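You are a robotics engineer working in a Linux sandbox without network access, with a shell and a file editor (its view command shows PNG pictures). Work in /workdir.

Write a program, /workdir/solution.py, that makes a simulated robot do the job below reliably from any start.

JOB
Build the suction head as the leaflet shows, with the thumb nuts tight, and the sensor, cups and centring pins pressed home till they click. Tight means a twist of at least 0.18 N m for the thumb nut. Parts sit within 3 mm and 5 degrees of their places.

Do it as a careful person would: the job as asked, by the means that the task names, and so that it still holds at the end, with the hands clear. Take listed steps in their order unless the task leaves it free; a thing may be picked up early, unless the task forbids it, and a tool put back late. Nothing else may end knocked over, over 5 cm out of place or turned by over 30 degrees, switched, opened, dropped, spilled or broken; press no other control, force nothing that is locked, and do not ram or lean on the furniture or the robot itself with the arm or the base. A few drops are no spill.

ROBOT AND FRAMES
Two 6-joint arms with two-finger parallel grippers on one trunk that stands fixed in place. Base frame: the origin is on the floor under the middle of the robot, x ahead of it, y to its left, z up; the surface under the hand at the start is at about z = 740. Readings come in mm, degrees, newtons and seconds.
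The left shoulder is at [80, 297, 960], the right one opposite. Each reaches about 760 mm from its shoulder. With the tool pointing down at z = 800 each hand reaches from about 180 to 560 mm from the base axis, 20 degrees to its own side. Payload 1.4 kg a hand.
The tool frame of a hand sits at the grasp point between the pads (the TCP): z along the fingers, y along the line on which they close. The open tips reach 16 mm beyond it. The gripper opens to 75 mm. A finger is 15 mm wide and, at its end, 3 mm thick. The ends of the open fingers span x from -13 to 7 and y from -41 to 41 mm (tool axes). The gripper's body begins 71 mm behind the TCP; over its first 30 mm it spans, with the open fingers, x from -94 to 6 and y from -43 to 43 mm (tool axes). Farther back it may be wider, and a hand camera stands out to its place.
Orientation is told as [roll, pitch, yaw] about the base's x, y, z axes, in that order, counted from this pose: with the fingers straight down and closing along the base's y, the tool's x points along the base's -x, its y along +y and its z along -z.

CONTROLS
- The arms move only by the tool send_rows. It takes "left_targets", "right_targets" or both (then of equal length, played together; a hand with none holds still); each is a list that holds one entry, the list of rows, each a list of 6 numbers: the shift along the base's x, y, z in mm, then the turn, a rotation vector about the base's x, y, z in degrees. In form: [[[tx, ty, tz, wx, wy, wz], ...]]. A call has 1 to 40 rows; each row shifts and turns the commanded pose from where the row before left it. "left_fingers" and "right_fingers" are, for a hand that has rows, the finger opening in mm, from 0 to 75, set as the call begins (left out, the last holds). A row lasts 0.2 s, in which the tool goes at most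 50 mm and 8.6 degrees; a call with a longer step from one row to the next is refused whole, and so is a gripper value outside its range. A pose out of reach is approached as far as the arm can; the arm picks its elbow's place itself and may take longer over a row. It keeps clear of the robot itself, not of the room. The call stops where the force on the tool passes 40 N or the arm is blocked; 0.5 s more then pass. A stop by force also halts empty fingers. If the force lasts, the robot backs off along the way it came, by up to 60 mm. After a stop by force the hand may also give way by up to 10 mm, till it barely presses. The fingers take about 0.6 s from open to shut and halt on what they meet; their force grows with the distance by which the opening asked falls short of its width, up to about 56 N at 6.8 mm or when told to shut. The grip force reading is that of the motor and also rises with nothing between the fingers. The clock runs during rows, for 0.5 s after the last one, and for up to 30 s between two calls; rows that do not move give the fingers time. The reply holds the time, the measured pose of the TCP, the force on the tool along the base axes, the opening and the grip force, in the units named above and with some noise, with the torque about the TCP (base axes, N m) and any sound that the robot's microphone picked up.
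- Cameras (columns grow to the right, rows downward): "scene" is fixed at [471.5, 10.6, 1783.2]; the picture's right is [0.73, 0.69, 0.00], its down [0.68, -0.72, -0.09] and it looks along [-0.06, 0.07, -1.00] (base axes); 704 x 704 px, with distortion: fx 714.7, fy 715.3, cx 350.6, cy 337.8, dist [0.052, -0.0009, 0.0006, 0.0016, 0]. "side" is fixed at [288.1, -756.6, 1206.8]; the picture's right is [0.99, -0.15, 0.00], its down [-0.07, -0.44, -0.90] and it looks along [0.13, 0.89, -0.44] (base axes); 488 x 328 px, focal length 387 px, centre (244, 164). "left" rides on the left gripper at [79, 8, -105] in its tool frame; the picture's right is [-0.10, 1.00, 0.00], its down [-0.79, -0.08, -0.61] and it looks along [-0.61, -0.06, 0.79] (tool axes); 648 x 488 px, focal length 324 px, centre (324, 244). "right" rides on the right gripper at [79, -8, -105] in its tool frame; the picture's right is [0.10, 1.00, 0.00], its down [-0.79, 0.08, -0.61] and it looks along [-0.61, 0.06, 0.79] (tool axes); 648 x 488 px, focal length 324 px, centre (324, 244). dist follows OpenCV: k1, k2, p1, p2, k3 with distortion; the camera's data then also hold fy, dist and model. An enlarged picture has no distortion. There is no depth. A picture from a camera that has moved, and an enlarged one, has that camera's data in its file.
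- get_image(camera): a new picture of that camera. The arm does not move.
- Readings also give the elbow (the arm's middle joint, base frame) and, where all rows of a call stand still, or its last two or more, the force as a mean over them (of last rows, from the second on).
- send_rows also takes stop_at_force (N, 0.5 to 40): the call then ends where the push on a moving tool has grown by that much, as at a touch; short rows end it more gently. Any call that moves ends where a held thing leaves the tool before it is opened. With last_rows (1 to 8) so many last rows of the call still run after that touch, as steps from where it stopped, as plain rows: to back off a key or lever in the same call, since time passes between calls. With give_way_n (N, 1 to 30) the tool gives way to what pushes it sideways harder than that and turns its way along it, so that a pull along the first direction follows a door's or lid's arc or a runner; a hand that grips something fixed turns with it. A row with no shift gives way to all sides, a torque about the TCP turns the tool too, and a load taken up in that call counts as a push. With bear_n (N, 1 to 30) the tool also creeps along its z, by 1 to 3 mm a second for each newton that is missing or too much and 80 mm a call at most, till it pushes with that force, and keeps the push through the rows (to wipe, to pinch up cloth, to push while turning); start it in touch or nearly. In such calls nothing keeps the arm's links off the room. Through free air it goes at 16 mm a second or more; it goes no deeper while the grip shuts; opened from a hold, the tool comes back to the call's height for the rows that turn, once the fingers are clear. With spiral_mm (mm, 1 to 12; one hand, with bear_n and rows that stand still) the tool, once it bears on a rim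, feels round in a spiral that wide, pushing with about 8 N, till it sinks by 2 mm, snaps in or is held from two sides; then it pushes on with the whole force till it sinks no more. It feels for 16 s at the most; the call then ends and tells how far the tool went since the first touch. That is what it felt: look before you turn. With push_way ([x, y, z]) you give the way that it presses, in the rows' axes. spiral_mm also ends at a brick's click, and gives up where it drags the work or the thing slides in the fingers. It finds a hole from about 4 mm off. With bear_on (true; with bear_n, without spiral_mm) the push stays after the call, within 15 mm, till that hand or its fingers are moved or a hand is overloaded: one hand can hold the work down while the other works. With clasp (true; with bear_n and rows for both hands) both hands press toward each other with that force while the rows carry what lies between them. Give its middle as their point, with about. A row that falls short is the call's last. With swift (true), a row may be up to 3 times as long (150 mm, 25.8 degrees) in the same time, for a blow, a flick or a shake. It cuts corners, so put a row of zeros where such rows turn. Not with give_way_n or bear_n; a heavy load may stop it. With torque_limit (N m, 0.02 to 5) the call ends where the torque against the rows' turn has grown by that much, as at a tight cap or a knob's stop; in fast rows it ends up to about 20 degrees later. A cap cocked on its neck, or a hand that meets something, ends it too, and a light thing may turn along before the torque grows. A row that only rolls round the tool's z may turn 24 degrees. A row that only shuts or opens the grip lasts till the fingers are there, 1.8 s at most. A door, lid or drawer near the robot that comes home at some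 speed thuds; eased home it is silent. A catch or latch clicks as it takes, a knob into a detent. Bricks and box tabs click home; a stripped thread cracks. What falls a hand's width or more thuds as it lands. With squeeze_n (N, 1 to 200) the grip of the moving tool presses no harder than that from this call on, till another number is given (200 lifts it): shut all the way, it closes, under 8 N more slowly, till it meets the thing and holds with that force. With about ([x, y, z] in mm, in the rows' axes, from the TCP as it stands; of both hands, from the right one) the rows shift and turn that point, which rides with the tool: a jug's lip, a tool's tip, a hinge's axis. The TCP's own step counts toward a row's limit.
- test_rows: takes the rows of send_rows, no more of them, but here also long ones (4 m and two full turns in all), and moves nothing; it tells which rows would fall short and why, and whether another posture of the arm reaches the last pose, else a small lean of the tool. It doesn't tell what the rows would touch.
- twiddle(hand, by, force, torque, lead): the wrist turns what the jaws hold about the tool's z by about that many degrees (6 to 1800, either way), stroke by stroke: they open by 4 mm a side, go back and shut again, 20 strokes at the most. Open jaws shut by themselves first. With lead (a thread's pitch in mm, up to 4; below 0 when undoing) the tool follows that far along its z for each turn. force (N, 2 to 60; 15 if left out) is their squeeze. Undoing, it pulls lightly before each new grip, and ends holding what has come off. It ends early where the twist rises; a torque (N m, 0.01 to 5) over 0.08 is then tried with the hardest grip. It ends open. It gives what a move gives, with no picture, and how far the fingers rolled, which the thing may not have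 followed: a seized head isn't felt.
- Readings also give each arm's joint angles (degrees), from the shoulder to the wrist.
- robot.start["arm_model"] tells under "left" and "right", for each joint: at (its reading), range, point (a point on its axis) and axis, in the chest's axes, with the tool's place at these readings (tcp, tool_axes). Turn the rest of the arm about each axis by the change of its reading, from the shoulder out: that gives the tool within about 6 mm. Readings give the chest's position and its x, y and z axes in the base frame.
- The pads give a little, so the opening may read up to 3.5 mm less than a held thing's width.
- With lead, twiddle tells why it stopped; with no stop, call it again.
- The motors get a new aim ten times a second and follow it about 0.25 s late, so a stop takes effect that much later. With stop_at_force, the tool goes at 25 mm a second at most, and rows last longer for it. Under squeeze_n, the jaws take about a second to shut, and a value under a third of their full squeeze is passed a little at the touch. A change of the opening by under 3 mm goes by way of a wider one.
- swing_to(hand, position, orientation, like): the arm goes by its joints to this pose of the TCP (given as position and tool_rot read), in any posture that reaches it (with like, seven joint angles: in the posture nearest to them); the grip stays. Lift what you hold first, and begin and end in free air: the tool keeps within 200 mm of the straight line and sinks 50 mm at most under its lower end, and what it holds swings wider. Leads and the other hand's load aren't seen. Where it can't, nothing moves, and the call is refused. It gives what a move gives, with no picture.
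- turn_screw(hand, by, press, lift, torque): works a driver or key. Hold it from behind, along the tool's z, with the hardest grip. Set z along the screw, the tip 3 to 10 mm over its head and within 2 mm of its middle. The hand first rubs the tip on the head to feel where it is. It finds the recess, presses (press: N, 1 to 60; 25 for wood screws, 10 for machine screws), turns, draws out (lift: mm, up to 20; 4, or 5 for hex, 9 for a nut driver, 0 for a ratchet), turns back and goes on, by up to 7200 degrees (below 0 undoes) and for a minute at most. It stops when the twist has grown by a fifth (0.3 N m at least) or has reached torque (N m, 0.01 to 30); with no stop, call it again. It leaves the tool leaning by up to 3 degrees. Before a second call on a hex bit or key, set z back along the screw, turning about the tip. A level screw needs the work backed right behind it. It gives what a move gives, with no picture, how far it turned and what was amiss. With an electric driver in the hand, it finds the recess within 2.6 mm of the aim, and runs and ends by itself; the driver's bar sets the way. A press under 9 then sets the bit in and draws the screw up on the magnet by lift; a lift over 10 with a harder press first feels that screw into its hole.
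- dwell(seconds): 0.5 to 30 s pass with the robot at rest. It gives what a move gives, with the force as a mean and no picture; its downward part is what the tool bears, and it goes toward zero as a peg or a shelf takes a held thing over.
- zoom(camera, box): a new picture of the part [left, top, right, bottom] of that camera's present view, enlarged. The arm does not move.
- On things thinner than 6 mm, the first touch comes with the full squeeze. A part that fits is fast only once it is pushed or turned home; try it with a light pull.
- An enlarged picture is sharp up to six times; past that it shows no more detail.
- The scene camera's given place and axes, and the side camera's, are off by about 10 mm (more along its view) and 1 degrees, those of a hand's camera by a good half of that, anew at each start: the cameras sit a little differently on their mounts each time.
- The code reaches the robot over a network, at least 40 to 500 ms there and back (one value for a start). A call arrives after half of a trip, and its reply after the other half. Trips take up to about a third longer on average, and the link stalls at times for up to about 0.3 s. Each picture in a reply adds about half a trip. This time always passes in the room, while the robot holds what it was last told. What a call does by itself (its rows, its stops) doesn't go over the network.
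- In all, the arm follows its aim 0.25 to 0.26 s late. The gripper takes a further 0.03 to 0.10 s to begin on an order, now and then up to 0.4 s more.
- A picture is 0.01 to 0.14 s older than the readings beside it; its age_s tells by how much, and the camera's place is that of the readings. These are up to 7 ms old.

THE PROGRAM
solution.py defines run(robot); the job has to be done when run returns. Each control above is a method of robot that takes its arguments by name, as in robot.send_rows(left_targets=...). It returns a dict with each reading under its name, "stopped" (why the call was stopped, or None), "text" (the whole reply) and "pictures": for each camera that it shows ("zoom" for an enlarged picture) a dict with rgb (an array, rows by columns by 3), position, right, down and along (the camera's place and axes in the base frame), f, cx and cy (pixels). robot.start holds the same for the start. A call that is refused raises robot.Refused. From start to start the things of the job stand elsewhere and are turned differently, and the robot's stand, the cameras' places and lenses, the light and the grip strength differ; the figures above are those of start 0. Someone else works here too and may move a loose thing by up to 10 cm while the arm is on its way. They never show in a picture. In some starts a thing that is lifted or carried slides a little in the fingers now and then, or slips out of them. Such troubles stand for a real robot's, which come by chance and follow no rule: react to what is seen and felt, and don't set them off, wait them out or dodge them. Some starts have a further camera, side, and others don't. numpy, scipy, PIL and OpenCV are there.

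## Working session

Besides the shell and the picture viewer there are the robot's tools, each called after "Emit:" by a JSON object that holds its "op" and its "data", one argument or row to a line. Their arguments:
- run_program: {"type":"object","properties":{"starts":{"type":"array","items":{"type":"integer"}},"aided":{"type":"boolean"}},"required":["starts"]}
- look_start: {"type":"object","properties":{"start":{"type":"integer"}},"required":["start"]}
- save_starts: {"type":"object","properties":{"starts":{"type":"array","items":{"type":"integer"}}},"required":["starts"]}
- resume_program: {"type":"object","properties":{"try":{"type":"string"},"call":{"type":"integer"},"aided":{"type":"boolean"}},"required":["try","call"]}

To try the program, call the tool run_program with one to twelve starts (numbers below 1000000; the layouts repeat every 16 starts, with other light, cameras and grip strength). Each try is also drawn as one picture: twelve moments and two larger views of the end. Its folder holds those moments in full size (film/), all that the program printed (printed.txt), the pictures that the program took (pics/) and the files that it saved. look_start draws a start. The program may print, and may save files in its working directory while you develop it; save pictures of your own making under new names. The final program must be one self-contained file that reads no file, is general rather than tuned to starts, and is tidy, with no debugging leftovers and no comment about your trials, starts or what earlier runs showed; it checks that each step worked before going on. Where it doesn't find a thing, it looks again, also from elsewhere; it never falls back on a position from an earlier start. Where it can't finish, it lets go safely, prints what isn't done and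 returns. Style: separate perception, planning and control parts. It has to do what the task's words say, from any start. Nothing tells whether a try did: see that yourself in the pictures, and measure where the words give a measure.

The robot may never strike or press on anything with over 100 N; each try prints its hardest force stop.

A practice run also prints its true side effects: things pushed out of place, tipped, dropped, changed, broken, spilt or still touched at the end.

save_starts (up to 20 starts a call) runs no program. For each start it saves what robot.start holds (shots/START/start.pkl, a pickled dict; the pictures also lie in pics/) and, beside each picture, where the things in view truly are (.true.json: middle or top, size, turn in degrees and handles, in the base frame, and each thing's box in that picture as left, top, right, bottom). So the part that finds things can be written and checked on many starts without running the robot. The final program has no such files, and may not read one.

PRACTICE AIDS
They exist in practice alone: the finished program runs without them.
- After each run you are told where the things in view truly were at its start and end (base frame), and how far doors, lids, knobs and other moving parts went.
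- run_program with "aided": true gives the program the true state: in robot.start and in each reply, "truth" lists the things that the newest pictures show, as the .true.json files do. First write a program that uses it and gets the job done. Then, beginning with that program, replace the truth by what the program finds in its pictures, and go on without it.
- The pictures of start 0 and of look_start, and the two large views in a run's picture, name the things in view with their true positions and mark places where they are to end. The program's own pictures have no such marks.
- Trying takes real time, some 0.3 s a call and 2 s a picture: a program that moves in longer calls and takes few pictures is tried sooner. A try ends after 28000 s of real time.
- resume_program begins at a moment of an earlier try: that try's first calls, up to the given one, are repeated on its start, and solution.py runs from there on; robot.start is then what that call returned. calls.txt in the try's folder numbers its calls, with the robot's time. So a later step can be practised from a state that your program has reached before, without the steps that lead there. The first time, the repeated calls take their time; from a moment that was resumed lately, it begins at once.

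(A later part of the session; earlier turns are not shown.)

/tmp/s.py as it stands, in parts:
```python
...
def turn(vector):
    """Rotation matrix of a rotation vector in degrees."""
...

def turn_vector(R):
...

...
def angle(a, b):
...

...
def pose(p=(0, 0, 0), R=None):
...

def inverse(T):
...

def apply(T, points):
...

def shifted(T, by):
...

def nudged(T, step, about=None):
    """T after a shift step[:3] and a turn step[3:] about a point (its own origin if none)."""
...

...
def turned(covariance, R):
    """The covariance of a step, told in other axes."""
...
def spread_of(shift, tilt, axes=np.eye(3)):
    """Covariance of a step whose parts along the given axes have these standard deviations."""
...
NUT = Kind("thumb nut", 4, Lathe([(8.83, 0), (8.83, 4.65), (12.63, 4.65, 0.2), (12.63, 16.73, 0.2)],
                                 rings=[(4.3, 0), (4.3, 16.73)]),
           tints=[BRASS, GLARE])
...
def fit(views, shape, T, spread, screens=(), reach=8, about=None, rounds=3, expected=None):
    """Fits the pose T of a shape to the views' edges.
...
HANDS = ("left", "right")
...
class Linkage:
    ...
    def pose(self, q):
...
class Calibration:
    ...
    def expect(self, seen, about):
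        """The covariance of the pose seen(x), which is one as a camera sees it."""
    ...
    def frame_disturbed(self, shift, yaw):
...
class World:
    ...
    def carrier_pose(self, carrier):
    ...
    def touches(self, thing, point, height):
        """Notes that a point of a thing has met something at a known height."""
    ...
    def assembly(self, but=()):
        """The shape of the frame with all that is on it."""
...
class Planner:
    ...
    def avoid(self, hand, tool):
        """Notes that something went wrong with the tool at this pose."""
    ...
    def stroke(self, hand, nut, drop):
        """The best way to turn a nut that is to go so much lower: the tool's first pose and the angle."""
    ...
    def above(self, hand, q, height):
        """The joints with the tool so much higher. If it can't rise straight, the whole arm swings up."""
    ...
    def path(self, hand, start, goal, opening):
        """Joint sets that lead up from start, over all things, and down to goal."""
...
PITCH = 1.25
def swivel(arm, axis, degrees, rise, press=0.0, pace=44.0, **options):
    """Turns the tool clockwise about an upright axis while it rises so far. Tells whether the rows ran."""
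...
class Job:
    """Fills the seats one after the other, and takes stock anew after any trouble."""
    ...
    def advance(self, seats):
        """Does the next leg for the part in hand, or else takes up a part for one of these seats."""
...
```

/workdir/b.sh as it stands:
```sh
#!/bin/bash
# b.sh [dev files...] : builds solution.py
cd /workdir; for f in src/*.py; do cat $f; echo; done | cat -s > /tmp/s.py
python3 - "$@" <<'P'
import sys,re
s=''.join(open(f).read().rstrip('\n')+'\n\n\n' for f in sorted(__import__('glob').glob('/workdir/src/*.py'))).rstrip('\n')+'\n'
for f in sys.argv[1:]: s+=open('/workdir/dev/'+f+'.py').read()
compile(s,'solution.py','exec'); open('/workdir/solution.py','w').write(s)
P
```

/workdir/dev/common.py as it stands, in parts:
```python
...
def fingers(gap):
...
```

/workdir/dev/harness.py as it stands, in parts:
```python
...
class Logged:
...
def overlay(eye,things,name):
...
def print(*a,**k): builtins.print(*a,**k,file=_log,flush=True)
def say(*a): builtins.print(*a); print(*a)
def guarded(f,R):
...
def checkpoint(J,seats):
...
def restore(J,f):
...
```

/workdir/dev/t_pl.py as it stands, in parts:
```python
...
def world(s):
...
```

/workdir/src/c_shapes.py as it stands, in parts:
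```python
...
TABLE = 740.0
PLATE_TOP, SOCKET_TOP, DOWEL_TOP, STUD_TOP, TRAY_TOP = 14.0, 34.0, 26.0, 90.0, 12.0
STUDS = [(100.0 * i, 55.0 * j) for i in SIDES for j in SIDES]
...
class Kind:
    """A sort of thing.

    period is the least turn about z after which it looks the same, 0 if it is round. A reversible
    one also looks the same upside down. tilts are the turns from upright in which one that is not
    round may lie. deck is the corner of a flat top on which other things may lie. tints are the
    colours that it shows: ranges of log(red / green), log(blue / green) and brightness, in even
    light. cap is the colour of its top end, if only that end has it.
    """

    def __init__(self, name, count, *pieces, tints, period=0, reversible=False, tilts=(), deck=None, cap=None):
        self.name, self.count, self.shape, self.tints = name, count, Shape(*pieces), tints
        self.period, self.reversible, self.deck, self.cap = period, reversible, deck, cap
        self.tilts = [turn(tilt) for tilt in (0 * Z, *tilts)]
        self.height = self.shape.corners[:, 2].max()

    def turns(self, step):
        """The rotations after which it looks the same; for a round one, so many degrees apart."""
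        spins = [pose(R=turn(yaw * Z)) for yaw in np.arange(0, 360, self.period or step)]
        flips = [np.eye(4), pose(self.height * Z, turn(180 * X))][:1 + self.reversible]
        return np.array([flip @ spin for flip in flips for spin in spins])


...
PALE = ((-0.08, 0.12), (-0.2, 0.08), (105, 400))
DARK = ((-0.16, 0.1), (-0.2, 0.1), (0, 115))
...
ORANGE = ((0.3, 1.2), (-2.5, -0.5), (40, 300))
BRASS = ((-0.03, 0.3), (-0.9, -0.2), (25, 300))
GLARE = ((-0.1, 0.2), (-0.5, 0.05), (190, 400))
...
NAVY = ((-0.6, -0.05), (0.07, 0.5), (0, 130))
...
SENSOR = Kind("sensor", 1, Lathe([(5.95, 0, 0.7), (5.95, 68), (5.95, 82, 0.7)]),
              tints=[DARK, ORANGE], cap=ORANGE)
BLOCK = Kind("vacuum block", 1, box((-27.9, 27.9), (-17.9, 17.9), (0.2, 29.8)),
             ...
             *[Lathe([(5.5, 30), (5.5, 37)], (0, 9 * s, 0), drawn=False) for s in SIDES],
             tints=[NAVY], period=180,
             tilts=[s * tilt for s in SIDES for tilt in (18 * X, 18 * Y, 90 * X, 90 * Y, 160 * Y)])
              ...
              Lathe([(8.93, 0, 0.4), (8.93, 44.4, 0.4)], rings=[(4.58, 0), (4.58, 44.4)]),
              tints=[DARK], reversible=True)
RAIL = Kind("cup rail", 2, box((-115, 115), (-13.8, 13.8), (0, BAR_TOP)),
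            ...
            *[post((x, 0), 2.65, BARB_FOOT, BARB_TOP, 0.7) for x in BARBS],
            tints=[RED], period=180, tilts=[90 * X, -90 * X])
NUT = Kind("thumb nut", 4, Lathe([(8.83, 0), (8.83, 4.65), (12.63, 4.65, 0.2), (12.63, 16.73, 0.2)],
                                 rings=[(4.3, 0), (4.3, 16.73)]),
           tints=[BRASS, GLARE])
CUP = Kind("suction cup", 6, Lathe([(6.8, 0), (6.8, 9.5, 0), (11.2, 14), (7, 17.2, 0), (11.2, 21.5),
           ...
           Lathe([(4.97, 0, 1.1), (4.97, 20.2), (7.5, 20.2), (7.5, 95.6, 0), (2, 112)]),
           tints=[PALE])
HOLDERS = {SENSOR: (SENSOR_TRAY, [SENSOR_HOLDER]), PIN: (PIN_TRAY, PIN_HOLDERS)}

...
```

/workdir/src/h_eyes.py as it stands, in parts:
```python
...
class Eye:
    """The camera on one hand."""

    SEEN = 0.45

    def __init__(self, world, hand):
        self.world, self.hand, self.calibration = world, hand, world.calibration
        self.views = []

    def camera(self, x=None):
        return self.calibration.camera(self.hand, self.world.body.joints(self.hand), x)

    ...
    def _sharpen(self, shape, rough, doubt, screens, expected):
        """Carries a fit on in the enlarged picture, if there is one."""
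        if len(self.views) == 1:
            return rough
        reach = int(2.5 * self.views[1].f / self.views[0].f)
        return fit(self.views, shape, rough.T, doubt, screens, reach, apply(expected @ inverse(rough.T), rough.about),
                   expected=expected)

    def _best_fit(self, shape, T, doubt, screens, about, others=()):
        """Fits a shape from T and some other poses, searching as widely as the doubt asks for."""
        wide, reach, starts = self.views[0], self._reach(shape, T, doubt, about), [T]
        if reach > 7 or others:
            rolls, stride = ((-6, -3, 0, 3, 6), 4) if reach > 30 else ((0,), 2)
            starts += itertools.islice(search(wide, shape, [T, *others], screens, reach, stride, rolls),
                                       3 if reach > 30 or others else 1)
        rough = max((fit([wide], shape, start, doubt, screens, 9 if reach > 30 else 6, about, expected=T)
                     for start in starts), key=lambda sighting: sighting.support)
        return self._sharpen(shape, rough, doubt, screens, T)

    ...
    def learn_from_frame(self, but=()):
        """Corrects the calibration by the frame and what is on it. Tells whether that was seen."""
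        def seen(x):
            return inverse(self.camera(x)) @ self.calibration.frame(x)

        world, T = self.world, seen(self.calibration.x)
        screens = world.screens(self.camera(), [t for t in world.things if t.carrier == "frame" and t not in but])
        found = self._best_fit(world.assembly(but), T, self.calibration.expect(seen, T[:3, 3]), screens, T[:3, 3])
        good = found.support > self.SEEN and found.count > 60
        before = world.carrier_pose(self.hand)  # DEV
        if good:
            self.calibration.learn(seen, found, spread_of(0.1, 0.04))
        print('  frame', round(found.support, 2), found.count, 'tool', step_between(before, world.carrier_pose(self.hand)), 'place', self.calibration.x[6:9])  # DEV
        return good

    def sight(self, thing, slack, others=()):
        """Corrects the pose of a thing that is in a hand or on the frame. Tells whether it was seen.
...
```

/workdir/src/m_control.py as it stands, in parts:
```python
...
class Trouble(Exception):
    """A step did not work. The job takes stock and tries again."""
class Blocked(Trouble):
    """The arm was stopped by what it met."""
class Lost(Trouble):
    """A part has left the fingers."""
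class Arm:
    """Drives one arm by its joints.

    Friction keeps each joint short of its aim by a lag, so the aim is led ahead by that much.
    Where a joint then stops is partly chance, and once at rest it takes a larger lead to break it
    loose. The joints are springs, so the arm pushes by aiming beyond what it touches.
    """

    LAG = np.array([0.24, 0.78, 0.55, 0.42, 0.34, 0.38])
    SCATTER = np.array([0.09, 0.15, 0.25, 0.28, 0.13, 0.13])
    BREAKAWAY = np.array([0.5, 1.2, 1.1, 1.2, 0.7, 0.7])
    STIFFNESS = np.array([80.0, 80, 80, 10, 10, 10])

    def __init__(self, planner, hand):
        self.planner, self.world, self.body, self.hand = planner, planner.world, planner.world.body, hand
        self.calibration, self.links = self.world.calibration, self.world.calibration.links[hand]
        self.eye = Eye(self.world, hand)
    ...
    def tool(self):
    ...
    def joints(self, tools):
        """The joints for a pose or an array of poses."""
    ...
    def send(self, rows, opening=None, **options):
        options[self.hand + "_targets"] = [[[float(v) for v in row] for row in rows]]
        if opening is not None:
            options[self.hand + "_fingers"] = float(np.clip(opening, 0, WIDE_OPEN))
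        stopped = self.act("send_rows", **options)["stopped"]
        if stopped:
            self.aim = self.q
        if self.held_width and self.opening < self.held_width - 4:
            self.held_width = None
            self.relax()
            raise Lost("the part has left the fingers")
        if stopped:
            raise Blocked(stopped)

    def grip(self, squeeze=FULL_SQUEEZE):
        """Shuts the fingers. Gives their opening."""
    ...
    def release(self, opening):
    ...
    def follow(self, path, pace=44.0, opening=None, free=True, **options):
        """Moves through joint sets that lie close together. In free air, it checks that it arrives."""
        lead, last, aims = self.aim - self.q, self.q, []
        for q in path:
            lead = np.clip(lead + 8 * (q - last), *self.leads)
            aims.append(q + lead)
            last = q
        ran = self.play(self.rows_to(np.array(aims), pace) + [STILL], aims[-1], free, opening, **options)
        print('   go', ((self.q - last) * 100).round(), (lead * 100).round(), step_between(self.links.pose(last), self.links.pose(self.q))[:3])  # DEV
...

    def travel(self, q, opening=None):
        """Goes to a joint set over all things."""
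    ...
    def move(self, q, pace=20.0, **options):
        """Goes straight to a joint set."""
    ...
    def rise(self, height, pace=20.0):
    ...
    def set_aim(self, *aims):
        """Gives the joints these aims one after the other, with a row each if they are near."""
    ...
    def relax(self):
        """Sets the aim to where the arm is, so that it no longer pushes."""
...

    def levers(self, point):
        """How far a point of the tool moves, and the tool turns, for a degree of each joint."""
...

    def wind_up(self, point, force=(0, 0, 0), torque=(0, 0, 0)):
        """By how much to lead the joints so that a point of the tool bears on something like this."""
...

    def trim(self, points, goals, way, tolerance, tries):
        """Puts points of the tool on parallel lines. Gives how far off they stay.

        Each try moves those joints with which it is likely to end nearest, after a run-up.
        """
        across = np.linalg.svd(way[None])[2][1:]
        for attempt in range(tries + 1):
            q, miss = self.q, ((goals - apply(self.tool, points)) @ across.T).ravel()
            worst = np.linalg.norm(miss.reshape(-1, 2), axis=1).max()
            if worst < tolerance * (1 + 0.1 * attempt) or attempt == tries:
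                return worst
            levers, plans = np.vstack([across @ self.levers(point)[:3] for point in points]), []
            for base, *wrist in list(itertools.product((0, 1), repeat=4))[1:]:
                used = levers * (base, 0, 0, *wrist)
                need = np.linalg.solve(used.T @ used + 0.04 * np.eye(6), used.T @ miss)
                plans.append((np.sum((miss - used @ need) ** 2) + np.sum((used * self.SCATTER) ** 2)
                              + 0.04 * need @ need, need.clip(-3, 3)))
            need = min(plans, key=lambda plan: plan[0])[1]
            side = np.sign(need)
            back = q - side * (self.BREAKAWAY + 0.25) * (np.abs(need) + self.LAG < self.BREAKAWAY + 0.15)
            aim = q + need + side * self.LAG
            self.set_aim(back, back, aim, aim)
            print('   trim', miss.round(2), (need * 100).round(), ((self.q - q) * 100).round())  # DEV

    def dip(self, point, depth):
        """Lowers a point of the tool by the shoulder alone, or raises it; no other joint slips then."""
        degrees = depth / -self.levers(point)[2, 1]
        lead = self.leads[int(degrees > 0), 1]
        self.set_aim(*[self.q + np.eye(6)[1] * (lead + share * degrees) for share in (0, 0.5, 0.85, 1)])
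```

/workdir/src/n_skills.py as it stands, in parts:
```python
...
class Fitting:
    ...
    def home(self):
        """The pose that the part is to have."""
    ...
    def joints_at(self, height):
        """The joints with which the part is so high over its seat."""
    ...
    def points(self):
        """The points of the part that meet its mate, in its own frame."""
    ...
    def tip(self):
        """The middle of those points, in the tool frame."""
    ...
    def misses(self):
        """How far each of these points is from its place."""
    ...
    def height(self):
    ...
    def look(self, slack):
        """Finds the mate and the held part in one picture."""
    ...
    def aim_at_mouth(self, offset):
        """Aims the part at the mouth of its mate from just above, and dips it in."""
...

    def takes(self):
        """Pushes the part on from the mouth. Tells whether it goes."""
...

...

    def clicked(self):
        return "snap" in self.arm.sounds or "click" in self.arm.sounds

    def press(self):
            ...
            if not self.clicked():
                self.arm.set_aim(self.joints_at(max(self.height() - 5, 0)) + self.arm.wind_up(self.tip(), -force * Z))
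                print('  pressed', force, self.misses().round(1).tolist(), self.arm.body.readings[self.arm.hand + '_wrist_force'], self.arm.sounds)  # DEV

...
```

```bash
cd /workdir && cat > dev/ed.py <<'E'
def sub(f,a,b):
    s=open('/workdir/src/'+f).read(); assert s.count(a)==1,(f,a,s.count(a)); open('/workdir/src/'+f,'w').write(s.replace(a,b))
def between(f,a,b,new):
    s=open('/workdir/src/'+f).read(); assert s.count(a)==1,(f,a,s.count(a)); i=s.index(a); j=s.index(b,i) if b else len(s); open('/workdir/src/'+f,'w').write(s[:i]+new+s[j:])
E
python3 - <<'E'
import sys; sys.path.insert(0,'/workdir/dev')
from ed import *
sub('c_shapes.py','''light. cap is the colour of its top end, if only that end has it.''','''light. cap is the colour of its top end, if only that end has it. Its weight is in N.''')
sub('c_shapes.py','''tilts=(), deck=None, cap=None):''','''tilts=(), deck=None, cap=None,
                 weight=0.0):''')
sub('c_shapes.py','''self.deck, self.cap = period, reversible, deck, cap''','''self.deck, self.cap, self.weight = period, reversible, deck, cap, weight''')
sub('c_shapes.py','cap=ORANGE)','cap=ORANGE, weight=0.5)')
sub('c_shapes.py','tints=[NAVY], period=180,','tints=[NAVY], period=180, weight=1.5,')
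sub('c_shapes.py','tints=[DARK], reversible=True)','tints=[DARK], reversible=True, weight=0.3)')
sub('c_shapes.py','tilts=[90 * X, -90 * X])','tilts=[90 * X, -90 * X], weight=2.8)')
sub('c_shapes.py','tints=[BRASS, GLARE])','tints=[BRASS, GLARE], weight=0.5)')
sub('c_shapes.py','''112)]),
           tints=[PALE])''','''112)]),
           tints=[PALE], weight=0.4)''')
sub('c_shapes.py','STUD_TOP, TRAY_TOP = 14.0, 34.0, 26.0, 90.0, 12.0','STUD_TOP, TRAY_TOP = 14.0, 34.0, 26.0, 90.0, 12.0')
sub('m_control.py','''        lead, last, aims = self.aim - self.q, self.q, []
        for q in path:
            lead = np.clip(lead + 8 * (q - last), *self.leads)
            aims.append(q + lead)
''','''        lead, last, aims = self.aim - self.neutral(self.q), self.q, []
        for q, neutral in zip(path, self.neutral(path)):
            lead = np.clip(lead + 8 * (q - last), *self.leads)
            aims.append(neutral + lead)
''')
between('m_control.py','    def levers(self','    def trim(','''    def levers(self, point, q=None):
        """How far a point of the tool moves, and the tool turns, for a degree of each joint."""
        q = self.q if q is None else q
        tools = self.calibration.tool(self.hand, q[..., None, :] + np.vstack([np.zeros(6), np.eye(6) / 100]))
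        places = tools[..., :3, :3] @ point + tools[..., :3, 3]
        spins = tools[..., 1:, :3, :3] @ tools[..., :1, :3, :3].swapaxes(-1, -2)
        steps = [places[..., 1:, :] - places[..., :1, :], np.degrees(spins[..., (2, 0, 1), (1, 2, 0)])]
        return 100 * np.concatenate(steps, -1).swapaxes(-1, -2)

    def spring(self, point, force, torque=(0, 0, 0), q=None):
        """By how much the joints give way to a force at a point of the tool, and a torque."""
        work = np.r_[np.array(force) / 1000, np.radians(torque)] @ self.levers(point, q)
        return np.degrees(np.degrees(work) / self.STIFFNESS)

    def neutral(self, q):
        """The aim with which the arm just bears its load at these joints."""
        load = self.world.load(self.hand)
        if load is None:
            return q
        return q + self.spring(apply(load.local, load.kind.shape.middle), load.kind.weight * Z, q=q)

    def bearing(self, point, force, torque=(0, 0, 0), q=None):
        """The aim with which a point of the tool bears on something like this."""
        lead = self.spring(point, force, torque)
        return self.neutral(self.q if q is None else q) + lead + np.clip(2 * lead, *self.leads)

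    def ease(self):
        """Stops pushing."""
        self.set_aim(self.neutral(self.q))

''')
between('m_control.py','    def trim(',None,'''    def trim(self, points, goals, way, tolerance, tries):
        """Puts points of the tool on parallel lines. Gives how far off they stay.

        Each try moves those joints with which it is likely to end nearest, after a run-up.
        """
        across, bias = np.linalg.svd(way[None])[2][1:], np.zeros(6)
        for attempt in range(tries + 1):
            q, miss = self.q, ((goals - apply(self.tool, points)) @ across.T).ravel()
            worst = np.linalg.norm(miss.reshape(-1, 2), axis=1).max()
            if worst < tolerance * (1 + 0.15 * attempt) or attempt == tries:
                return worst
            levers, plans = np.vstack([across @ self.levers(point)[:3] for point in points]), []
            for base, *wrist in list(itertools.product((0, 1), repeat=4))[1:]:
                used = levers * (base, 0, 0, *wrist)
                need = np.linalg.solve(used.T @ used + 0.04 * np.eye(6), used.T @ miss)
                plans.append((np.sum((miss - used @ need) ** 2) + 0.6 * np.sum((used * self.SCATTER) ** 2)
                              + 0.04 * need @ need, need.clip(-3, 3)))
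            need = min(plans, key=lambda plan: plan[0])[1]
            side = np.sign(need)
            rest = self.neutral(q) + np.abs(side) * bias
            back = rest - side * (self.BREAKAWAY + 0.25) * (np.abs(need) + self.LAG < self.BREAKAWAY + 0.15)
            aim = rest + need + side * self.LAG
            self.set_aim(back, back, aim, aim)
            bias += 0.55 * np.abs(side) * np.clip(q + need - self.q, -0.7, 0.7)
            print('   trim', miss.round(2), (need * 100).round(), ((self.q - q) * 100).round())  # DEV

    def dip(self, point, depth):
        """Lowers a point of the tool by the shoulder alone, or raises it; no other joint slips then."""
        degrees = depth / -self.levers(point)[2, 1]
        lead, rest = self.leads[int(degrees > 0), 1], self.neutral(self.q)
        self.set_aim(*[rest + np.eye(6)[1] * (lead + share * degrees) for share in (0, 0.5, 0.85, 1)])
''')
sub('m_control.py','LAG = np.array([0.24, 0.78, 0.55, 0.42, 0.34, 0.38])','LAG = np.array([0.23, 0.7, 0.48, 0.42, 0.32, 0.37])')
between('n_skills.py','    def takes(self):','    def clicked(','''    def on_mate(self):
        """Looks whether the part is past the mouth of its mate, though it may have slid in the fingers."""
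        self.world.calibration.frame_disturbed(0.4, 0.2)
        self.look(self.SLIP / 4)
        return self.height() < self.seat.depth - 3.5 and np.abs(self.misses()[:, :2]).max() < 2.5

    def takes(self):
        """Pushes the part on from the mouth. Tells whether it goes."""
        mouth = self.seat.depth
        self.arm.move(self.joints_at(mouth - 7), 5, free=False)
        print('  pushed', (self.misses() - mouth * Z).round(2).tolist())  # DEV
        if self.height() > mouth - 4:
            self.wiggle(1.5, 1.0)
            print('  wiggled', (self.misses() - mouth * Z).round(2).tolist())  # DEV
        elif len(self.seat.points) == 1:
            return True
        if self.on_mate():
            return True
        if abs(self.height() - mouth) < 3.5:
            self.world.touches(self.part, self.points()[self.misses()[:, 2].argmax()], self.home()[2, 3] + mouth - 0.5)
        return False

    def enter(self):
        """Gets the part's underside past the mouth of its mate. If it misses, it aims a little aside."""
        arm, hover = self.arm, self.seat.depth + self.GAP + 2
        offsets = [0 * Z] * 2 + [0.9 * turn(yaw * Z) @ arm.tool[:3, 1] for yaw in (90, 270, 0, 180)]
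        for offset in offsets:
            arm.move(self.joints_at(hover), 8)
            self.look(self.CREEP)
            self.aim_at_mouth(offset)
            if self.takes():
                return
            arm.ease()
            arm.rise(max(hover - self.misses()[:, 2].min(), 2), 8)
        arm.planner.avoid(arm.hand, arm.tool)
        raise Trouble("the %s does not go onto its seat" % self.part.kind.name)

    def wiggle(self, force, sideways):
        """Bears on the part while pushing it to and fro in several directions."""
        arm, twist = self.arm, 0.1 * sideways * np.ptp(self.points()) / 200
        pushes = [(side * sideways * turn(yaw * Z) @ X - force * Z, side * sense * twist * Z)
                  for yaw, sense in ((0, 1), (90, -1), (45, -1), (135, 1)) for side in (1, 1, -1, -1)]
        arm.set_aim(*[arm.bearing(self.tip(), *push) for push in pushes], arm.bearing(self.tip(), -force * Z))

    def slide_home(self):
        """Lowers the part along its mate as far as it goes easily, in short steps while it may catch."""
        catches = 0
        while self.height() > 1.0 and catches < (1 if self.seat.snap else 5) and not self.clicked():
            before = self.height()
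            goal = max(before - (8 if before > self.seat.depth - 22 or catches else 45), -2.5)
            self.arm.move(self.joints_at(goal), 12, free=False)
            print('  slid', self.misses().round(1).tolist(), self.arm.sounds)  # DEV
            if self.height() > max(1.0, before - 0.45 * (before - goal)):
                catches += 1
                if not self.seat.snap:
                    self.wiggle(0.6 + 0.4 * catches, 1.0 + 0.3 * catches)
                    print('  wiggled', self.misses().round(1).tolist())  # DEV
                    if catches in (2, 4) and not self.on_mate() and self.height() > 1.0:
                        self.arm.ease()
                        self.arm.rise(self.seat.depth + self.GAP - self.misses()[:, 2].min(), 10)
                        raise Trouble("the %s sits askew" % self.part.kind.name)

''')
sub('n_skills.py','self.arm.set_aim(self.joints_at(max(self.height() - 5, 0)) + self.arm.wind_up(self.tip(), -force * Z))','self.arm.set_aim(self.arm.bearing(self.tip(), -force * Z, q=self.joints_at(max(self.height() - 5, 0))))')
between('h_eyes.py','        return fit(self.views, shape, rough.T','    def _best_fit','''        fine = fit(self.views, shape, rough.T, doubt, screens, reach, apply(expected @ inverse(rough.T), rough.about),
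                   expected=expected)
        fine.support = max(fine.support, rough.support)
        return fine

''')
between('h_eyes.py','        found = self._best_fit(world.assembly(but)','        before = world.carrier_pose(self.hand)','''        shape, about = world.assembly(but), T[:3, 3]
        found = self._best_fit(shape, T, self.calibration.expect(seen, about), screens, about)
        if found.support < self.CLEAR:
            pushed = turned(spread_of([9, 9, 0], [0, 0, 4]), T)
            moved = self._best_fit(shape, T, self.calibration.expect(seen, about) + pushed, screens, about)
            print('  frame moved?', round(found.support, 2), round(moved.support, 2))  # DEV
            if moved.support > max(found.support, self.SEEN) + 0.07:
                self.calibration.frame_disturbed(9, 4)
                found = moved
        good = found.support > self.SEEN and found.count > 60
''')
sub('h_eyes.py','SEEN = 0.45','SEEN, CLEAR = 0.45, 0.6')
E
cat > dev/f3.py <<'E'
def run(robot):
    s=int(os.getcwd().split('start')[-1].split('_')[0]); R=Logged(robot); J=Job(R); W=J.world
    def job():
        for k,seats in enumerate(restore(J,'/workdir/runs/016_start19/ck0240.pkl')):
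            if k==3: break
        while not any(x.done for x in seats): J.advance(seats)
        seat=[x for x in seats if x.done][0]; nut=seat.part; a=J.arms[J.route and min(HANDS,key=lambda h:np.linalg.norm(J.arms[h].tool[:3,3]-W.pose(nut)[:3,3]))]
        h=nut.local[2,3]-seat.local[2,3]; first,deg=J.planner.stroke(a.hand,nut,h); say('stroke',a.hand,deg,angle(first[:3,2],-Z),h)
        grip=inverse(pose(W.pose(nut)[:3,3]))@first; total=0
        a.travel(J.planner.above(a.hand,a.joints(first),25),39); a.move(a.joints(first),12)
        for n in range(26):
            w=a.grip(15); c=apply(a.tool,apply(inverse(a.tool),W.pose(nut)[:3,3]+11*Z)*(1,0,1)); t0=a.tool
            ran=swivel(a,c,deg,-PITCH*deg/360,free=False,torque_limit=0.15); r=W.body.readings; done=-turn_vector(a.tool@inverse(t0)@pose(R=turn(deg*Z)))[2]+deg; total+=done
            say(n,'w',w,ran,'%.0f'%done,'lag',((a.aim-a.q)*100).round(),r[a.hand+'_ft_torque'],r[a.hand+'_wrist_force'],a.sounds)
            a.ease(); a.release(39); nut.local=shifted(nut.local,-PITCH*done/360*Z)
            if n%2==0 or not ran:
                W.calibration.frame_disturbed(1,.5); a.eye.look(W.pose(nut)[:3,3]+8*Z,30); a.eye.learn_from_frame([nut]); a.eye.sight(nut,spread_of([.1,.1,1],.3)); overlay(a.eye,[nut,W.frame],'nut')
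                say('   total %.0f h %.2f'%(total,nut.local[2,3]-seat.local[2,3]),W.calibration.x[6:9],r['time_s'])
            if not ran and nut.local[2,3]-seat.local[2,3]<1: break
            goal=pose(W.pose(nut)[:3,3])@grip; end=nudged(goal,np.r_[0,0,0,-done*Z],W.pose(nut)[:3,3])
            a.follow(a.joints(np.array([nudged(goal,np.r_[0,0,0,-d*Z],W.pose(nut)[:3,3]) for d in np.linspace(done,0,60)[1:]])))
            checkpoint(J,[x for x in seats]) if 0 else None
    guarded(job,R)
E
./b.sh harness f3; tail -3 runs/016_start19/calls.txt; grep -n '^ *240\b' runs/016_start19/calls.txt
```

```text
270 431.7 s send_rows
271 431.8 s get_image
272 431.9 s zoom
240:240 388.8 s get_image
```

Emit:
{"op": "resume_program", "data": {
  "try": "016_start19",
  "call": 240
}}

```text
start 19: the program ran to its end; ended at 728 s after 149 calls; force stops 0; side effects: none; picture: runs/017_start19/film.png
truly, at the start (base frame, mm): suction head frame middle [428.0, -78.0, 785.0], turned -91.0 degrees; vacuum block middle [541.0, -245.0, 769.0], turned 57.0 degrees; spacer sleeve middle [635.0, 104.0, 762.0], turned 62.0 degrees; spacer sleeve middle [618.0, -6.0, 762.0], turned -176.0 degrees; spacer sleeve middle [498.0, 259.0, 762.0], turned -155.0 degrees; spacer sleeve middle [650.0, 168.0, 762.0], turned -134.0 degrees; cup rail middle [307.0, -109.0, 756.0], turned -97.0 degrees; cup rail middle [580.0, -75.0, 756.0], turned -90.0 degrees; tray sensor middle [545.0, -360.0, 793.0], turned 90.0 degrees; thumb nut middle [294.0, 84.0, 748.0], turned 1.0 degrees; thumb nut middle [567.0, 97.0, 760.0], turned -146.0 degrees; thumb nut middle [426.0, 227.0, 748.0], turned 91.0 degrees; thumb nut middle [586.0, 264.0, 748.0], turned -98.0 degrees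; suction cup middle [284.0, -265.0, 754.0], turned 32.0 degrees; suction cup middle [556.0, -413.0, 754.0], turned 74.0 degrees; suction cup middle [501.0, -411.0, 754.0], turned 89.0 degrees
truly, at the end (base frame, mm): suction head frame middle [428.0, -76.0, 785.0], turned -92.0 degrees; vacuum block middle [428.0, -48.0, 774.0], turned 88.0 degrees; spacer sleeve middle [369.0, -174.0, 776.0], turned 72.0 degrees; spacer sleeve middle [479.0, -178.0, 776.0], turned -177.0 degrees; spacer sleeve middle [485.0, 22.0, 776.0], turned -108.0 degrees; cup rail middle [373.0, -75.0, 815.0], turned -92.0 degrees; cup rail middle [482.0, -78.0, 815.0], turned -92.0 degrees; tray sensor middle [426.0, -114.0, 795.0], turned 129.0 degrees; thumb nut middle [294.0, 84.0, 748.0], turned 1.0 degrees; thumb nut middle [567.0, 97.0, 760.0], turned -146.0 degrees; thumb nut middle [370.0, -174.0, 823.0], turned 165.0 degrees; thumb nut middle [586.0, 264.0, 748.0], turned -98.0 degrees; suction cup middle [284.0, -265.0, 754.0], turned 32.0 degrees; suction cup middle [556.0, -413.0, 754.0], turned 74.0 degrees; suction cup middle [501.0, -411.0, 754.0], turned 89.0 degrees; suction cup middle [320.0, -342.0, 766.0], turned -62.0 degrees
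SEATED thumb nut 7.4  436.0
stroke left 110 39.99999999999999 7.3890036596285995
0 w 24.1 True 110 lag [ -25.  126. -133.  108.  -47.  -80.] [0.0, -0.01, 0.07] [-3.5, 2.5, 0.0] 
   total 110 h 6.86 [ 0.6  0.5 -0.2] 453.9
1 w 25.4 True 110 lag [ -27.  114. -104.   83.  -57.  -61.] [-0.04, -0.13, 0.08] [-6.0, 4.5, 0.4] 
2 w 24.4 True 110 lag [ -11.  117. -122.  105.    5.  -34.] [0.0, -0.03, 0.07] [-5.7, 4.3, 0.5] 
   total 329 h 6.05 [ 0.8  0.5 -0.3] 483.6
3 w 25.4 True 110 lag [ -22.  151. -183.  147.  -28.  -36.] [0.04, -0.01, 0.04] [-5.6, 5.6, 0.1] 
4 w 24.8 True 110 lag [ -25.  123. -127.  113.  -26.  -50.] [0.01, -0.08, 0.12] [-5.0, 4.6, -0.1] 
   total 549 h 5.28 [ 0.8  0.5 -0.4] 514.0
5 w 25.2 True 110 lag [ -28.  126. -120.   94.  -55.  -62.] [-0.01, -0.04, 0.04] [-5.0, 4.8, 0.2] 
6 w 25.2 True 110 lag [-23.  85. -35.  30. -26. -26.] [-0.06, -0.12, 0.04] [-5.8, 5.2, 0.1] 
   total 769 h 4.53 [ 1.   1.  -0.5] 543.3
7 w 24.6 True 110 lag [ -29.  148. -176.  170.  -12.  -50.] [0.0, -0.09, 0.11] [-5.9, 4.1, 0.6] 
8 w 25.4 True 110 lag [-29.  94. -38.  36. -19. -44.] [0.06, -0.06, 0.11] [2.9, -4.7, 1.0] 
   total 989 h 3.80 [ 0.9  1.2 -0.6] 572.8
9 w 24.6 True 110 lag [-27. 104. -62.  51. -32. -25.] [-0.03, -0.03, 0.11] [-6.6, 4.9, -1.2] 
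10 w 25.2 True 110 lag [-22. 114. -91.  73.  -8. -17.] [0.01, -0.11, 0.08] [-6.2, 4.1, -0.2] 
   total 1210 h 3.04 [ 0.9  1.5 -0.7] 600.6
11 w 25.0 True 110 lag [ -18.  152. -172.  152.    6.  -42.] [-0.02, -0.06, 0.08] [-5.4, 4.7, -0.3] 
12 w 25.2 False 17 lag [0. 0. 0. 0. 0. 0.] [0.04, -0.04, -0.09] [-1.1, 5.7, -1.9] 
   total 1336 h 2.69 [ 1.7  1.9 -0.7] 625.4
13 w 25.2 True 109 lag [ -39.  160. -189.  185.  -59. -162.] [-0.02, -0.08, 0.08] [-6.2, 4.1, -0.9] 
14 w 24.4 True 109 lag [ -37.  190. -260.  243.  -47. -152.] [0.02, 0.01, 0.05] [-5.4, 5.2, -0.5] 
   total 1555 h 1.92 [ 0.9  2.4 -0.4] 653.1
15 w 25.2 True 109 lag [ -35.  175. -229.  215.  -57. -145.] [0.01, -0.04, 0.07] [-6.0, 4.7, 0.4] 
16 w 24.8 True 109 lag [ -42.  169. -224.  226.  -53. -152.] [0.11, 0.02, 0.09] [-1.4, 0.1, 0.1] 
   total 1773 h 1.07 [ 1.   2.3 -0.7] 683.8
17 w 25.2 True 109 lag [ -44.  156. -202.  197.  -84. -152.] [-0.02, -0.18, 0.07] [-6.4, 5.1, -0.4] 
18 w 25.0 True 109 lag [ -31.  164. -224.  213.  -50. -139.] [0.02, -0.08, 0.09] [-6.0, 3.6, 0.2] 
   total 1992 h 0.34 [ 0.7  2.6 -0.4] 713.2
19 w 24.8 False 92 lag [0. 0. 0. 0. 0. 0.] [0.03, 0.0, -0.13] [3.6, -4.1, 1.2] 
   total 2084 h 0.01 [-0.2  1.8 -0.5] 727.4
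cpu 21 calls 389
```

```bash
cd /workdir && grep -v '^   ' runs/017_start19/log.txt | cut -c1-170 | head -24; python3 - <<'E'
import sys; sys.path.insert(0,'/workdir/dev')
from ed import *
sub('m_control.py','''        if stopped:
            self.aim = self.q
        if self.held_width and self.opening < self.held_width - 4:
            self.held_width = None
            self.relax()
            raise Lost("the part has left the fingers")
        if stopped:
            raise Blocked(stopped)
''','''        if self.held_width and self.opening < self.held_width - 4:
            self.held_width = None
            self.relax()
            raise Lost("the part has left the fingers")
        if stopped:
            self.relax()
            raise Blocked(stopped)
''')
E
cat > dev/f4.py <<'E'
def run(robot):
    R=Logged(robot); J=Job(R); W=J.world
    def job():
        for k,seats in enumerate(restore(J,'/workdir/runs/016_start19/ck0240.pkl')):
            if k==3: break
        R.n=389; a=J.arms['left']; a.relax()
        seat=min(seats,key=lambda s:np.linalg.norm(apply(W.pose(W.frame),s.local[:3,3])-a.tool[:3,3]))
        nut=min((t for t in W.things if t.kind is NUT),key=lambda t:np.linalg.norm(t.local[:2,3]-(426,227))); nut.local,nut.carrier=seat.local,'frame'
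        def look():
            W.calibration.frame_disturbed(2,1); a.eye.look(W.pose(nut)[:3,3]+8*Z,30); a.eye.learn_from_frame(); return W.calibration.x[6:9].round(2).tolist()
        look(); swivel(a,W.pose(nut)[:3,3],-60,0)
        for sq,tqs in ((200,(.15,.15,.25,.25,.35,.35,.35,.35)),(8,(.2,.3,.4,.5)),(15,(.3,.4,.5)),(200,(.45,.45,.45,.6,.6,.6,.8,.8,.8,1,1,1,1.3,1.3))):
            w=a.grip(sq); t0=a.tool; c=apply(inverse(a.tool),W.pose(nut)[:3,3]+11*Z)*(1,0,1); say('squeeze',sq,w,W.body.readings['left_grip_force'],look())
            for k,tq in enumerate(tqs):
                ran=a.set_aim(a.bearing(c,(0,0,0),-tq*Z)); r=W.body.readings
                say(' ',tq,'turned %.2f'%-turn_vector(a.tool@inverse(t0))[2],'lag',((a.aim-a.q)*10).round(),r['left_ft_torque'],r['left_wrist_force'],a.sounds,look() if sq==200 and tqs[(k+1)%len(tqs)]!=tq else '')
            a.ease(); a.release(39)
    guarded(job,R)
E
./b.sh harness f4
```

```text
ROUTE thumb nut [438.  234.7 739.5] [100.  -55.   74.7] left 1.6 388.8
  find thumb nut 0.87 330 [(1.18, 0), (1.19, 0), (1.14, 0), (1.2, 0), (1.15, 1), (0.26, 33), (0.24, 68)] was 0 off [-0.6 -2.4  0.7]
  learnt [ 0.1  0.4 -0.2  0.   0.  -0. ] rest 748.3 748.4
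  pic 244 find
  take left 1.8 [-0.5  0.9  0.3 -0.2  0.3  0.6] slant 0 open 39.0
  grip 25.0 [-0.9  0.2 -0.4  0.3  0.  -0.2] [-0.6 -0.1 -0.5 -0.2  0.2  0.1]
 LEG seat 0.9 406.2
  frame 0.78 1006 tool [ 0.3 -0.3 -0.8  0.   0.1 -0.1] place [ 0.7 -0.7 -0.3]
  sight thumb nut 0.84 238 [ 0.1 -0.1 -0.3 -0.1  0.1  0.1] along -0.3 sd [0.5 0.1 0.7 1.6 0.3 1.6]
  pic 250 seat
  misses [[-0.72, 1.23, 28.5]] tilt 0.6
  frame 0.78 1056 tool [ 0.2 -0.1  0.2 -0.   0.  -0. ] place [ 0.6 -0.7 -0.3]
  sight thumb nut 0.75 238 [ 0.1 -0.  -0.1  0.1  0.  -0.1] along -0.2 sd [0.3 0.1 0.5 1.6 0.2 1.6]
  pic 253 seat
  misses [[-1.03, 0.54, 22.03]] tilt 0.2
  dipped 0.63 [[0.69, 0.37, 0.02]]
  pushed [[-0.46, 0.25, -6.08]] 
  turned 120 [[0.51, 1.93, -8.28]] 
  pulled 1.19  [-5.4, 3.1, -3.6]
  frame 0.67 688 tool [ 0.3 -0.8 -0.2  0.2  0.2 -0.1] place [0.3 0.4 0.1]
  sight thumb nut 0.8 362 [ 0.1  0.1 -0.3 -1.3 -2.7  0. ] along 0.4 sd [0.4 0.2 0.2 0.3 0.3 0.5]
  pic 266 done
  inspect True [[0.14, 0.11, 7.38]] tilt 3.0
SEATED thumb nut 7.4  436.0
```

Emit:
{"op": "resume_program", "data": {
  "try": "017_start19",
  "call": 389
}}

```text
start 19: the program ran to its end; ended at 789 s after 69 calls; force stops 0; side effects: sh rail0 is still touched; picture: runs/018_start19/film.png
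truly, at the start (base frame, mm): suction head frame middle [428.0, -78.0, 785.0], turned -91.0 degrees; vacuum block middle [541.0, -245.0, 769.0], turned 57.0 degrees; spacer sleeve middle [635.0, 104.0, 762.0], turned 62.0 degrees; spacer sleeve middle [618.0, -6.0, 762.0], turned -176.0 degrees; spacer sleeve middle [498.0, 259.0, 762.0], turned -155.0 degrees; spacer sleeve middle [650.0, 168.0, 762.0], turned -134.0 degrees; cup rail middle [307.0, -109.0, 756.0], turned -97.0 degrees; cup rail middle [580.0, -75.0, 756.0], turned -90.0 degrees; tray sensor middle [545.0, -360.0, 793.0], turned 90.0 degrees; thumb nut middle [294.0, 84.0, 748.0], turned 1.0 degrees; thumb nut middle [567.0, 97.0, 760.0], turned -146.0 degrees; thumb nut middle [426.0, 227.0, 748.0], turned 91.0 degrees; thumb nut middle [586.0, 264.0, 748.0], turned -98.0 degrees; suction cup middle [284.0, -265.0, 754.0], turned 32.0 degrees; suction cup middle [556.0, -413.0, 754.0], turned 74.0 degrees; suction cup middle [501.0, -411.0, 754.0], turned 89.0 degrees
truly, at the end (base frame, mm): suction head frame middle [437.0, -86.0, 785.0], turned -99.0 degrees; vacuum block middle [441.0, -59.0, 774.0], turned 81.0 degrees; spacer sleeve middle [366.0, -176.0, 776.0], turned 64.0 degrees; spacer sleeve middle [475.0, -194.0, 776.0], turned 175.0 degrees; spacer sleeve middle [399.0, 21.0, 776.0], turned -110.0 degrees; spacer sleeve middle [507.0, 3.0, 776.0], turned -116.0 degrees; cup rail middle [383.0, -78.0, 815.0], turned -100.0 degrees; cup rail middle [491.0, -96.0, 815.0], turned -100.0 degrees; tray sensor middle [430.0, -124.0, 795.0], turned 121.0 degrees; thumb nut middle [294.0, 84.0, 748.0], turned 1.0 degrees; thumb nut middle [567.0, 97.0, 760.0], turned -146.0 degrees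; thumb nut middle [366.0, -176.0, 823.0], turned 150.0 degrees; thumb nut middle [586.0, 264.0, 748.0], turned -98.0 degrees; suction cup middle [284.0, -265.0, 754.0], turned 32.0 degrees; suction cup middle [556.0, -413.0, 754.0], turned 74.0 degrees; suction cup middle [501.0, -411.0, 754.0], turned 89.0 degrees
, 0.13] [0.3, 1.6, -0.5]  
  0.35 turned 3.85 lag [  6.   0.  -1.  -0. -14. -19.] [-0.43, 0.04, 0.1] [0.5, 1.9, 0.1]  
  0.35 turned 4.05 lag [  6.   0.  -0.  -2. -13. -18.] [-0.49, 0.03, 0.12] [0.9, 2.2, -0.2]  
  0.35 turned 4.15 lag [  6.  -0.  -0.  -1. -14. -19.] [-0.48, 0.08, 0.11] [1.0, 2.1, 0.6]  [-0.89, 0.12, -1.2]
squeeze 8 23.9 10.8 [-0.41, 1.47, -0.76]
  0.2 turned 0.68 lag [ 3. -0.  1. -2. -7. -8.] [-0.23, -0.03, 0.04] [0.5, 2.0, 0.1]  
  0.3 turned 1.29 lag [  5.   0.  -1.   1. -11. -11.] [-0.14, 0.02, 0.13] [-0.1, 2.0, 0.1]  
  0.4 turned 2.10 lag [  5.  -0.  -0.   0. -15. -13.] [-0.18, 0.04, 0.14] [1.0, 0.8, -0.7]  
  0.5 turned 3.32 lag [  7.  -0.   0.  -1. -16. -14.] [-0.25, 0.05, 0.17] [1.5, 0.7, -0.4]  
squeeze 15 23.9 13.6 [-0.71, 1.0, -0.78]
  0.3 turned 0.50 lag [  5.   0.   0.  -2. -10. -14.] [-0.19, 0.01, 0.14] [0.4, 1.4, 0.5]  
  0.4 turned 1.07 lag [  6.  -0.   0.  -1. -14. -16.] [-0.17, 0.06, 0.17] [-0.1, 1.0, 0.7]  
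  0.5 turned 1.89 lag [  6.  -0.   0.  -1. -19. -17.] [-0.22, 0.13, 0.12] [0.5, 0.0, -0.2]  
squeeze 200 23.5 50.4 [-0.56, 1.35, -0.82]
  0.45 turned 0.43 lag [  5.  -1.   1.  -2. -15. -22.] [-0.45, 0.14, 0.24] [-0.5, 1.5, 0.4]  
  0.45 turned 0.43 lag [  6.  -0.   0.  -1. -18. -24.] [-0.39, 0.13, 0.24] [0.5, 2.0, 0.6]  
  0.45 turned 0.53 lag [  6.   0.  -1.  -1. -18. -23.] [-0.44, 0.12, 0.25] [0.7, 1.5, -0.2]  [-1.23, -0.19, -1.18]
  0.6 turned 0.82 lag [  8.  -0.   1.  -2. -21. -28.] [-0.53, 0.13, 0.3] [0.4, 2.8, -0.4]  
  0.6 turned 1.02 lag [  7.   0.  -1.  -1. -22. -29.] [-0.45, 0.22, 0.27] [0.6, 0.8, -0.1]  
  0.6 turned 1.22 lag [  8.   0.  -1.  -1. -22. -29.] [-0.47, 0.18, 0.31] [0.1, 1.1, -0.5]  [-1.25, -0.5, -1.29]
  0.8 turned 1.69 lag [  9.  -1.   0.  -3. -28. -35.] [-0.58, 0.26, 0.35] [1.4, 2.1, 0.9]  
  0.8 turned 2.19 lag [  9.  -0.  -0.  -2. -27. -35.] [-0.55, 0.26, 0.39] [1.6, -0.2, 1.0]  
  0.8 turned 2.53 lag [  9.   0.  -1.  -1. -29. -36.] [-0.58, 0.26, 0.4] [2.0, 0.9, 0.9]  [-1.3, -0.62, -1.39]
  1 turned 4.04 lag [ 11.   0.  -1.  -2. -29. -34.] [-0.6, 0.27, 0.36] [1.1, 2.4, 0.8]  
  1 turned 5.48 lag [ 12.   0.  -1.  -2. -28. -35.] [-0.64, 0.3, 0.4] [2.2, 2.4, 1.5]  
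  1 turned 6.82 lag [ 12.  -0.   0.  -3. -28. -36.] [-0.53, 0.28, 0.49] [1.2, 2.5, 0.6]  [1.21, -2.97, -3.3]
  1.3 turned 9.83 lag [ 14.   0.   0.  -4. -30. -35.] [-0.49, 0.42, 0.37] [3.8, -0.5, 0.5]  
  1.3 turned 13.35 lag [ 15.  -0.  -0.  -4. -26. -31.] [-0.45, 0.51, 0.32] [2.9, 0.0, 1.2]  [7.66, -11.64, -9.08]
cpu 15 calls 458
```

```bash
cd /workdir; cat runs/018_start19/printed.txt | cut -c1-150 | head -12
python3 - <<'E'
import pickle,numpy as np
np.set_printoptions(suppress=True,linewidth=200,precision=2)
log=pickle.load(open('/workdir/runs/017_start19/log.pkl','rb'))
for e in log[-22:]:
    r=e['r']
    if e['name']=='send_rows': print(e['n'],r['time_s'],len(e['kw']['left_targets'][0]),{k:v for k,v in e['kw'].items() if 'targets' not in k},r['left_joint angles'],r['left_ft_torque'],r['stopped'])
E
```

```text
squeeze 200 23.9 50.6 [-0.93, 1.21, -0.74]
  0.15 turned 1.45 lag [ 3.  0. -1.  1. -5.  5.] [0.05, -0.08, -0.08] [0.8, 0.3, -0.6]  
  0.15 turned 2.44 lag [ 3. -1.  1. -1. -6.  0.] [-0.11, -0.06, -0.05] [0.6, 1.2, 0.3]  [-1.02, 0.84, -0.77]
  0.25 turned 3.28 lag [ 5. -0.  0. -0. -8. -7.] [-0.29, 0.05, -0.03] [0.5, 3.1, -0.5]  
  0.25 turned 3.38 lag [  5.   0.  -1.  -0. -11. -14.] [-0.26, 0.04, 0.12] [-0.5, 2.9, -0.6]  [-0.95, 0.37, -1.03]
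  0.35 turned 3.75 lag [  5.  -0.  -0.  -0. -14. -16.] [-0.33, 0.05, 0.13] [0.3, 1.6, -0.5]  
  0.35 turned 3.85 lag [  6.   0.  -1.  -0. -14. -19.] [-0.43, 0.04, 0.1] [0.5, 1.9, 0.1]  
  0.35 turned 4.05 lag [  6.   0.  -0.  -2. -13. -18.] [-0.49, 0.03, 0.12] [0.9, 2.2, -0.2]  
  0.35 turned 4.15 lag [  6.  -0.  -0.  -1. -14. -19.] [-0.48, 0.08, 0.11] [1.0, 2.1, 0.6]  [-0.89, 0.12, -1.2]
squeeze 8 23.9 10.8 [-0.41, 1.47, -0.76]
  0.2 turned 0.68 lag [ 3. -0.  1. -2. -7. -8.] [-0.23, -0.03, 0.04] [0.5, 2.0, 0.1]  
  0.3 turned 1.29 lag [  5.   0.  -1.   1. -11. -11.] [-0.14, 0.02, 0.13] [-0.1, 2.0, 0.1]  
368 683.8 1 {'left_fingers': 39.0} [50.4, 57.9, 0.0, 55.9, 41.3, 56.5, -53.3] [0.02, 0.01, 0.01] None
371 688.8 17 {} [64.3, 61.0, 0.0, 48.2, 49.6, 125.3, 55.3] [-0.02, 0.02, -0.04] None
372 690.5 1 {'squeeze_n': 15, 'left_fingers': 0.0} [64.4, 61.2, 0.0, 47.7, 50.0, 125.3, 55.8] [-0.01, 0.14, -0.04] None
373 697.0 17 {'torque_limit': 0.15} [50.4, 58.6, 0.0, 53.7, 43.5, 56.7, -53.8] [-0.02, -0.18, 0.07] None
374 697.9 2 {} [50.4, 58.4, 0.0, 54.1, 43.1, 56.8, -53.5] [0.04, -0.13, -0.03] None
375 698.9 1 {'left_fingers': 39.0} [50.4, 58.4, 0.0, 54.1, 43.1, 56.7, -53.5] [0.03, 0.01, -0.08] None
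376 702.9 17 {} [64.3, 61.7, 0.0, 46.9, 50.7, 125.3, 55.5] [-0.05, 0.01, -0.07] None
377 704.9 1 {'squeeze_n': 15, 'left_fingers': 0.0} [64.4, 61.6, 0.0, 47.0, 50.6, 125.4, 55.9] [-0.12, 0.08, -0.03] None
378 711.3 17 {'torque_limit': 0.15} [50.3, 58.1, 0.0, 55.0, 42.4, 56.6, -53.8] [0.02, -0.08, 0.09] None
379 712.2 2 {} [50.4, 58.0, 0.0, 55.0, 42.3, 56.6, -53.7] [0.0, -0.01, -0.04] None
380 713.2 1 {'left_fingers': 39.0} [50.3, 58.0, 0.0, 55.1, 42.3, 56.6, -53.6] [0.02, 0.02, 0.01] None
383 718.3 17 {} [64.2, 60.6, 0.0, 49.1, 48.8, 125.0, 55.5] [-0.06, 0.01, -0.03] None
384 720.2 1 {'squeeze_n': 15, 'left_fingers': 0.0} [64.4, 60.9, 0.0, 48.5, 49.3, 125.3, 56.0] [0.15, 0.05, -0.04] None
385 725.5 17 {'torque_limit': 0.15} [51.8, 51.1, 0.0, 69.1, 26.5, 64.8, -34.4] [0.03, 0.0, -0.13] stopped in row 14 (left hand): the torque grew by the amount asked; the commanded pose is now the measured one
386 726.4 2 {} [51.9, 51.1, 0.0, 69.2, 26.5, 64.8, -34.4] [0.01, -0.01, -0.05] None
387 727.4 1 {'left_fingers': 39.0} [51.9, 51.1, 0.0, 69.2, 26.5, 65.2, -34.2] [0.03, 0.03, -0.06] None
```

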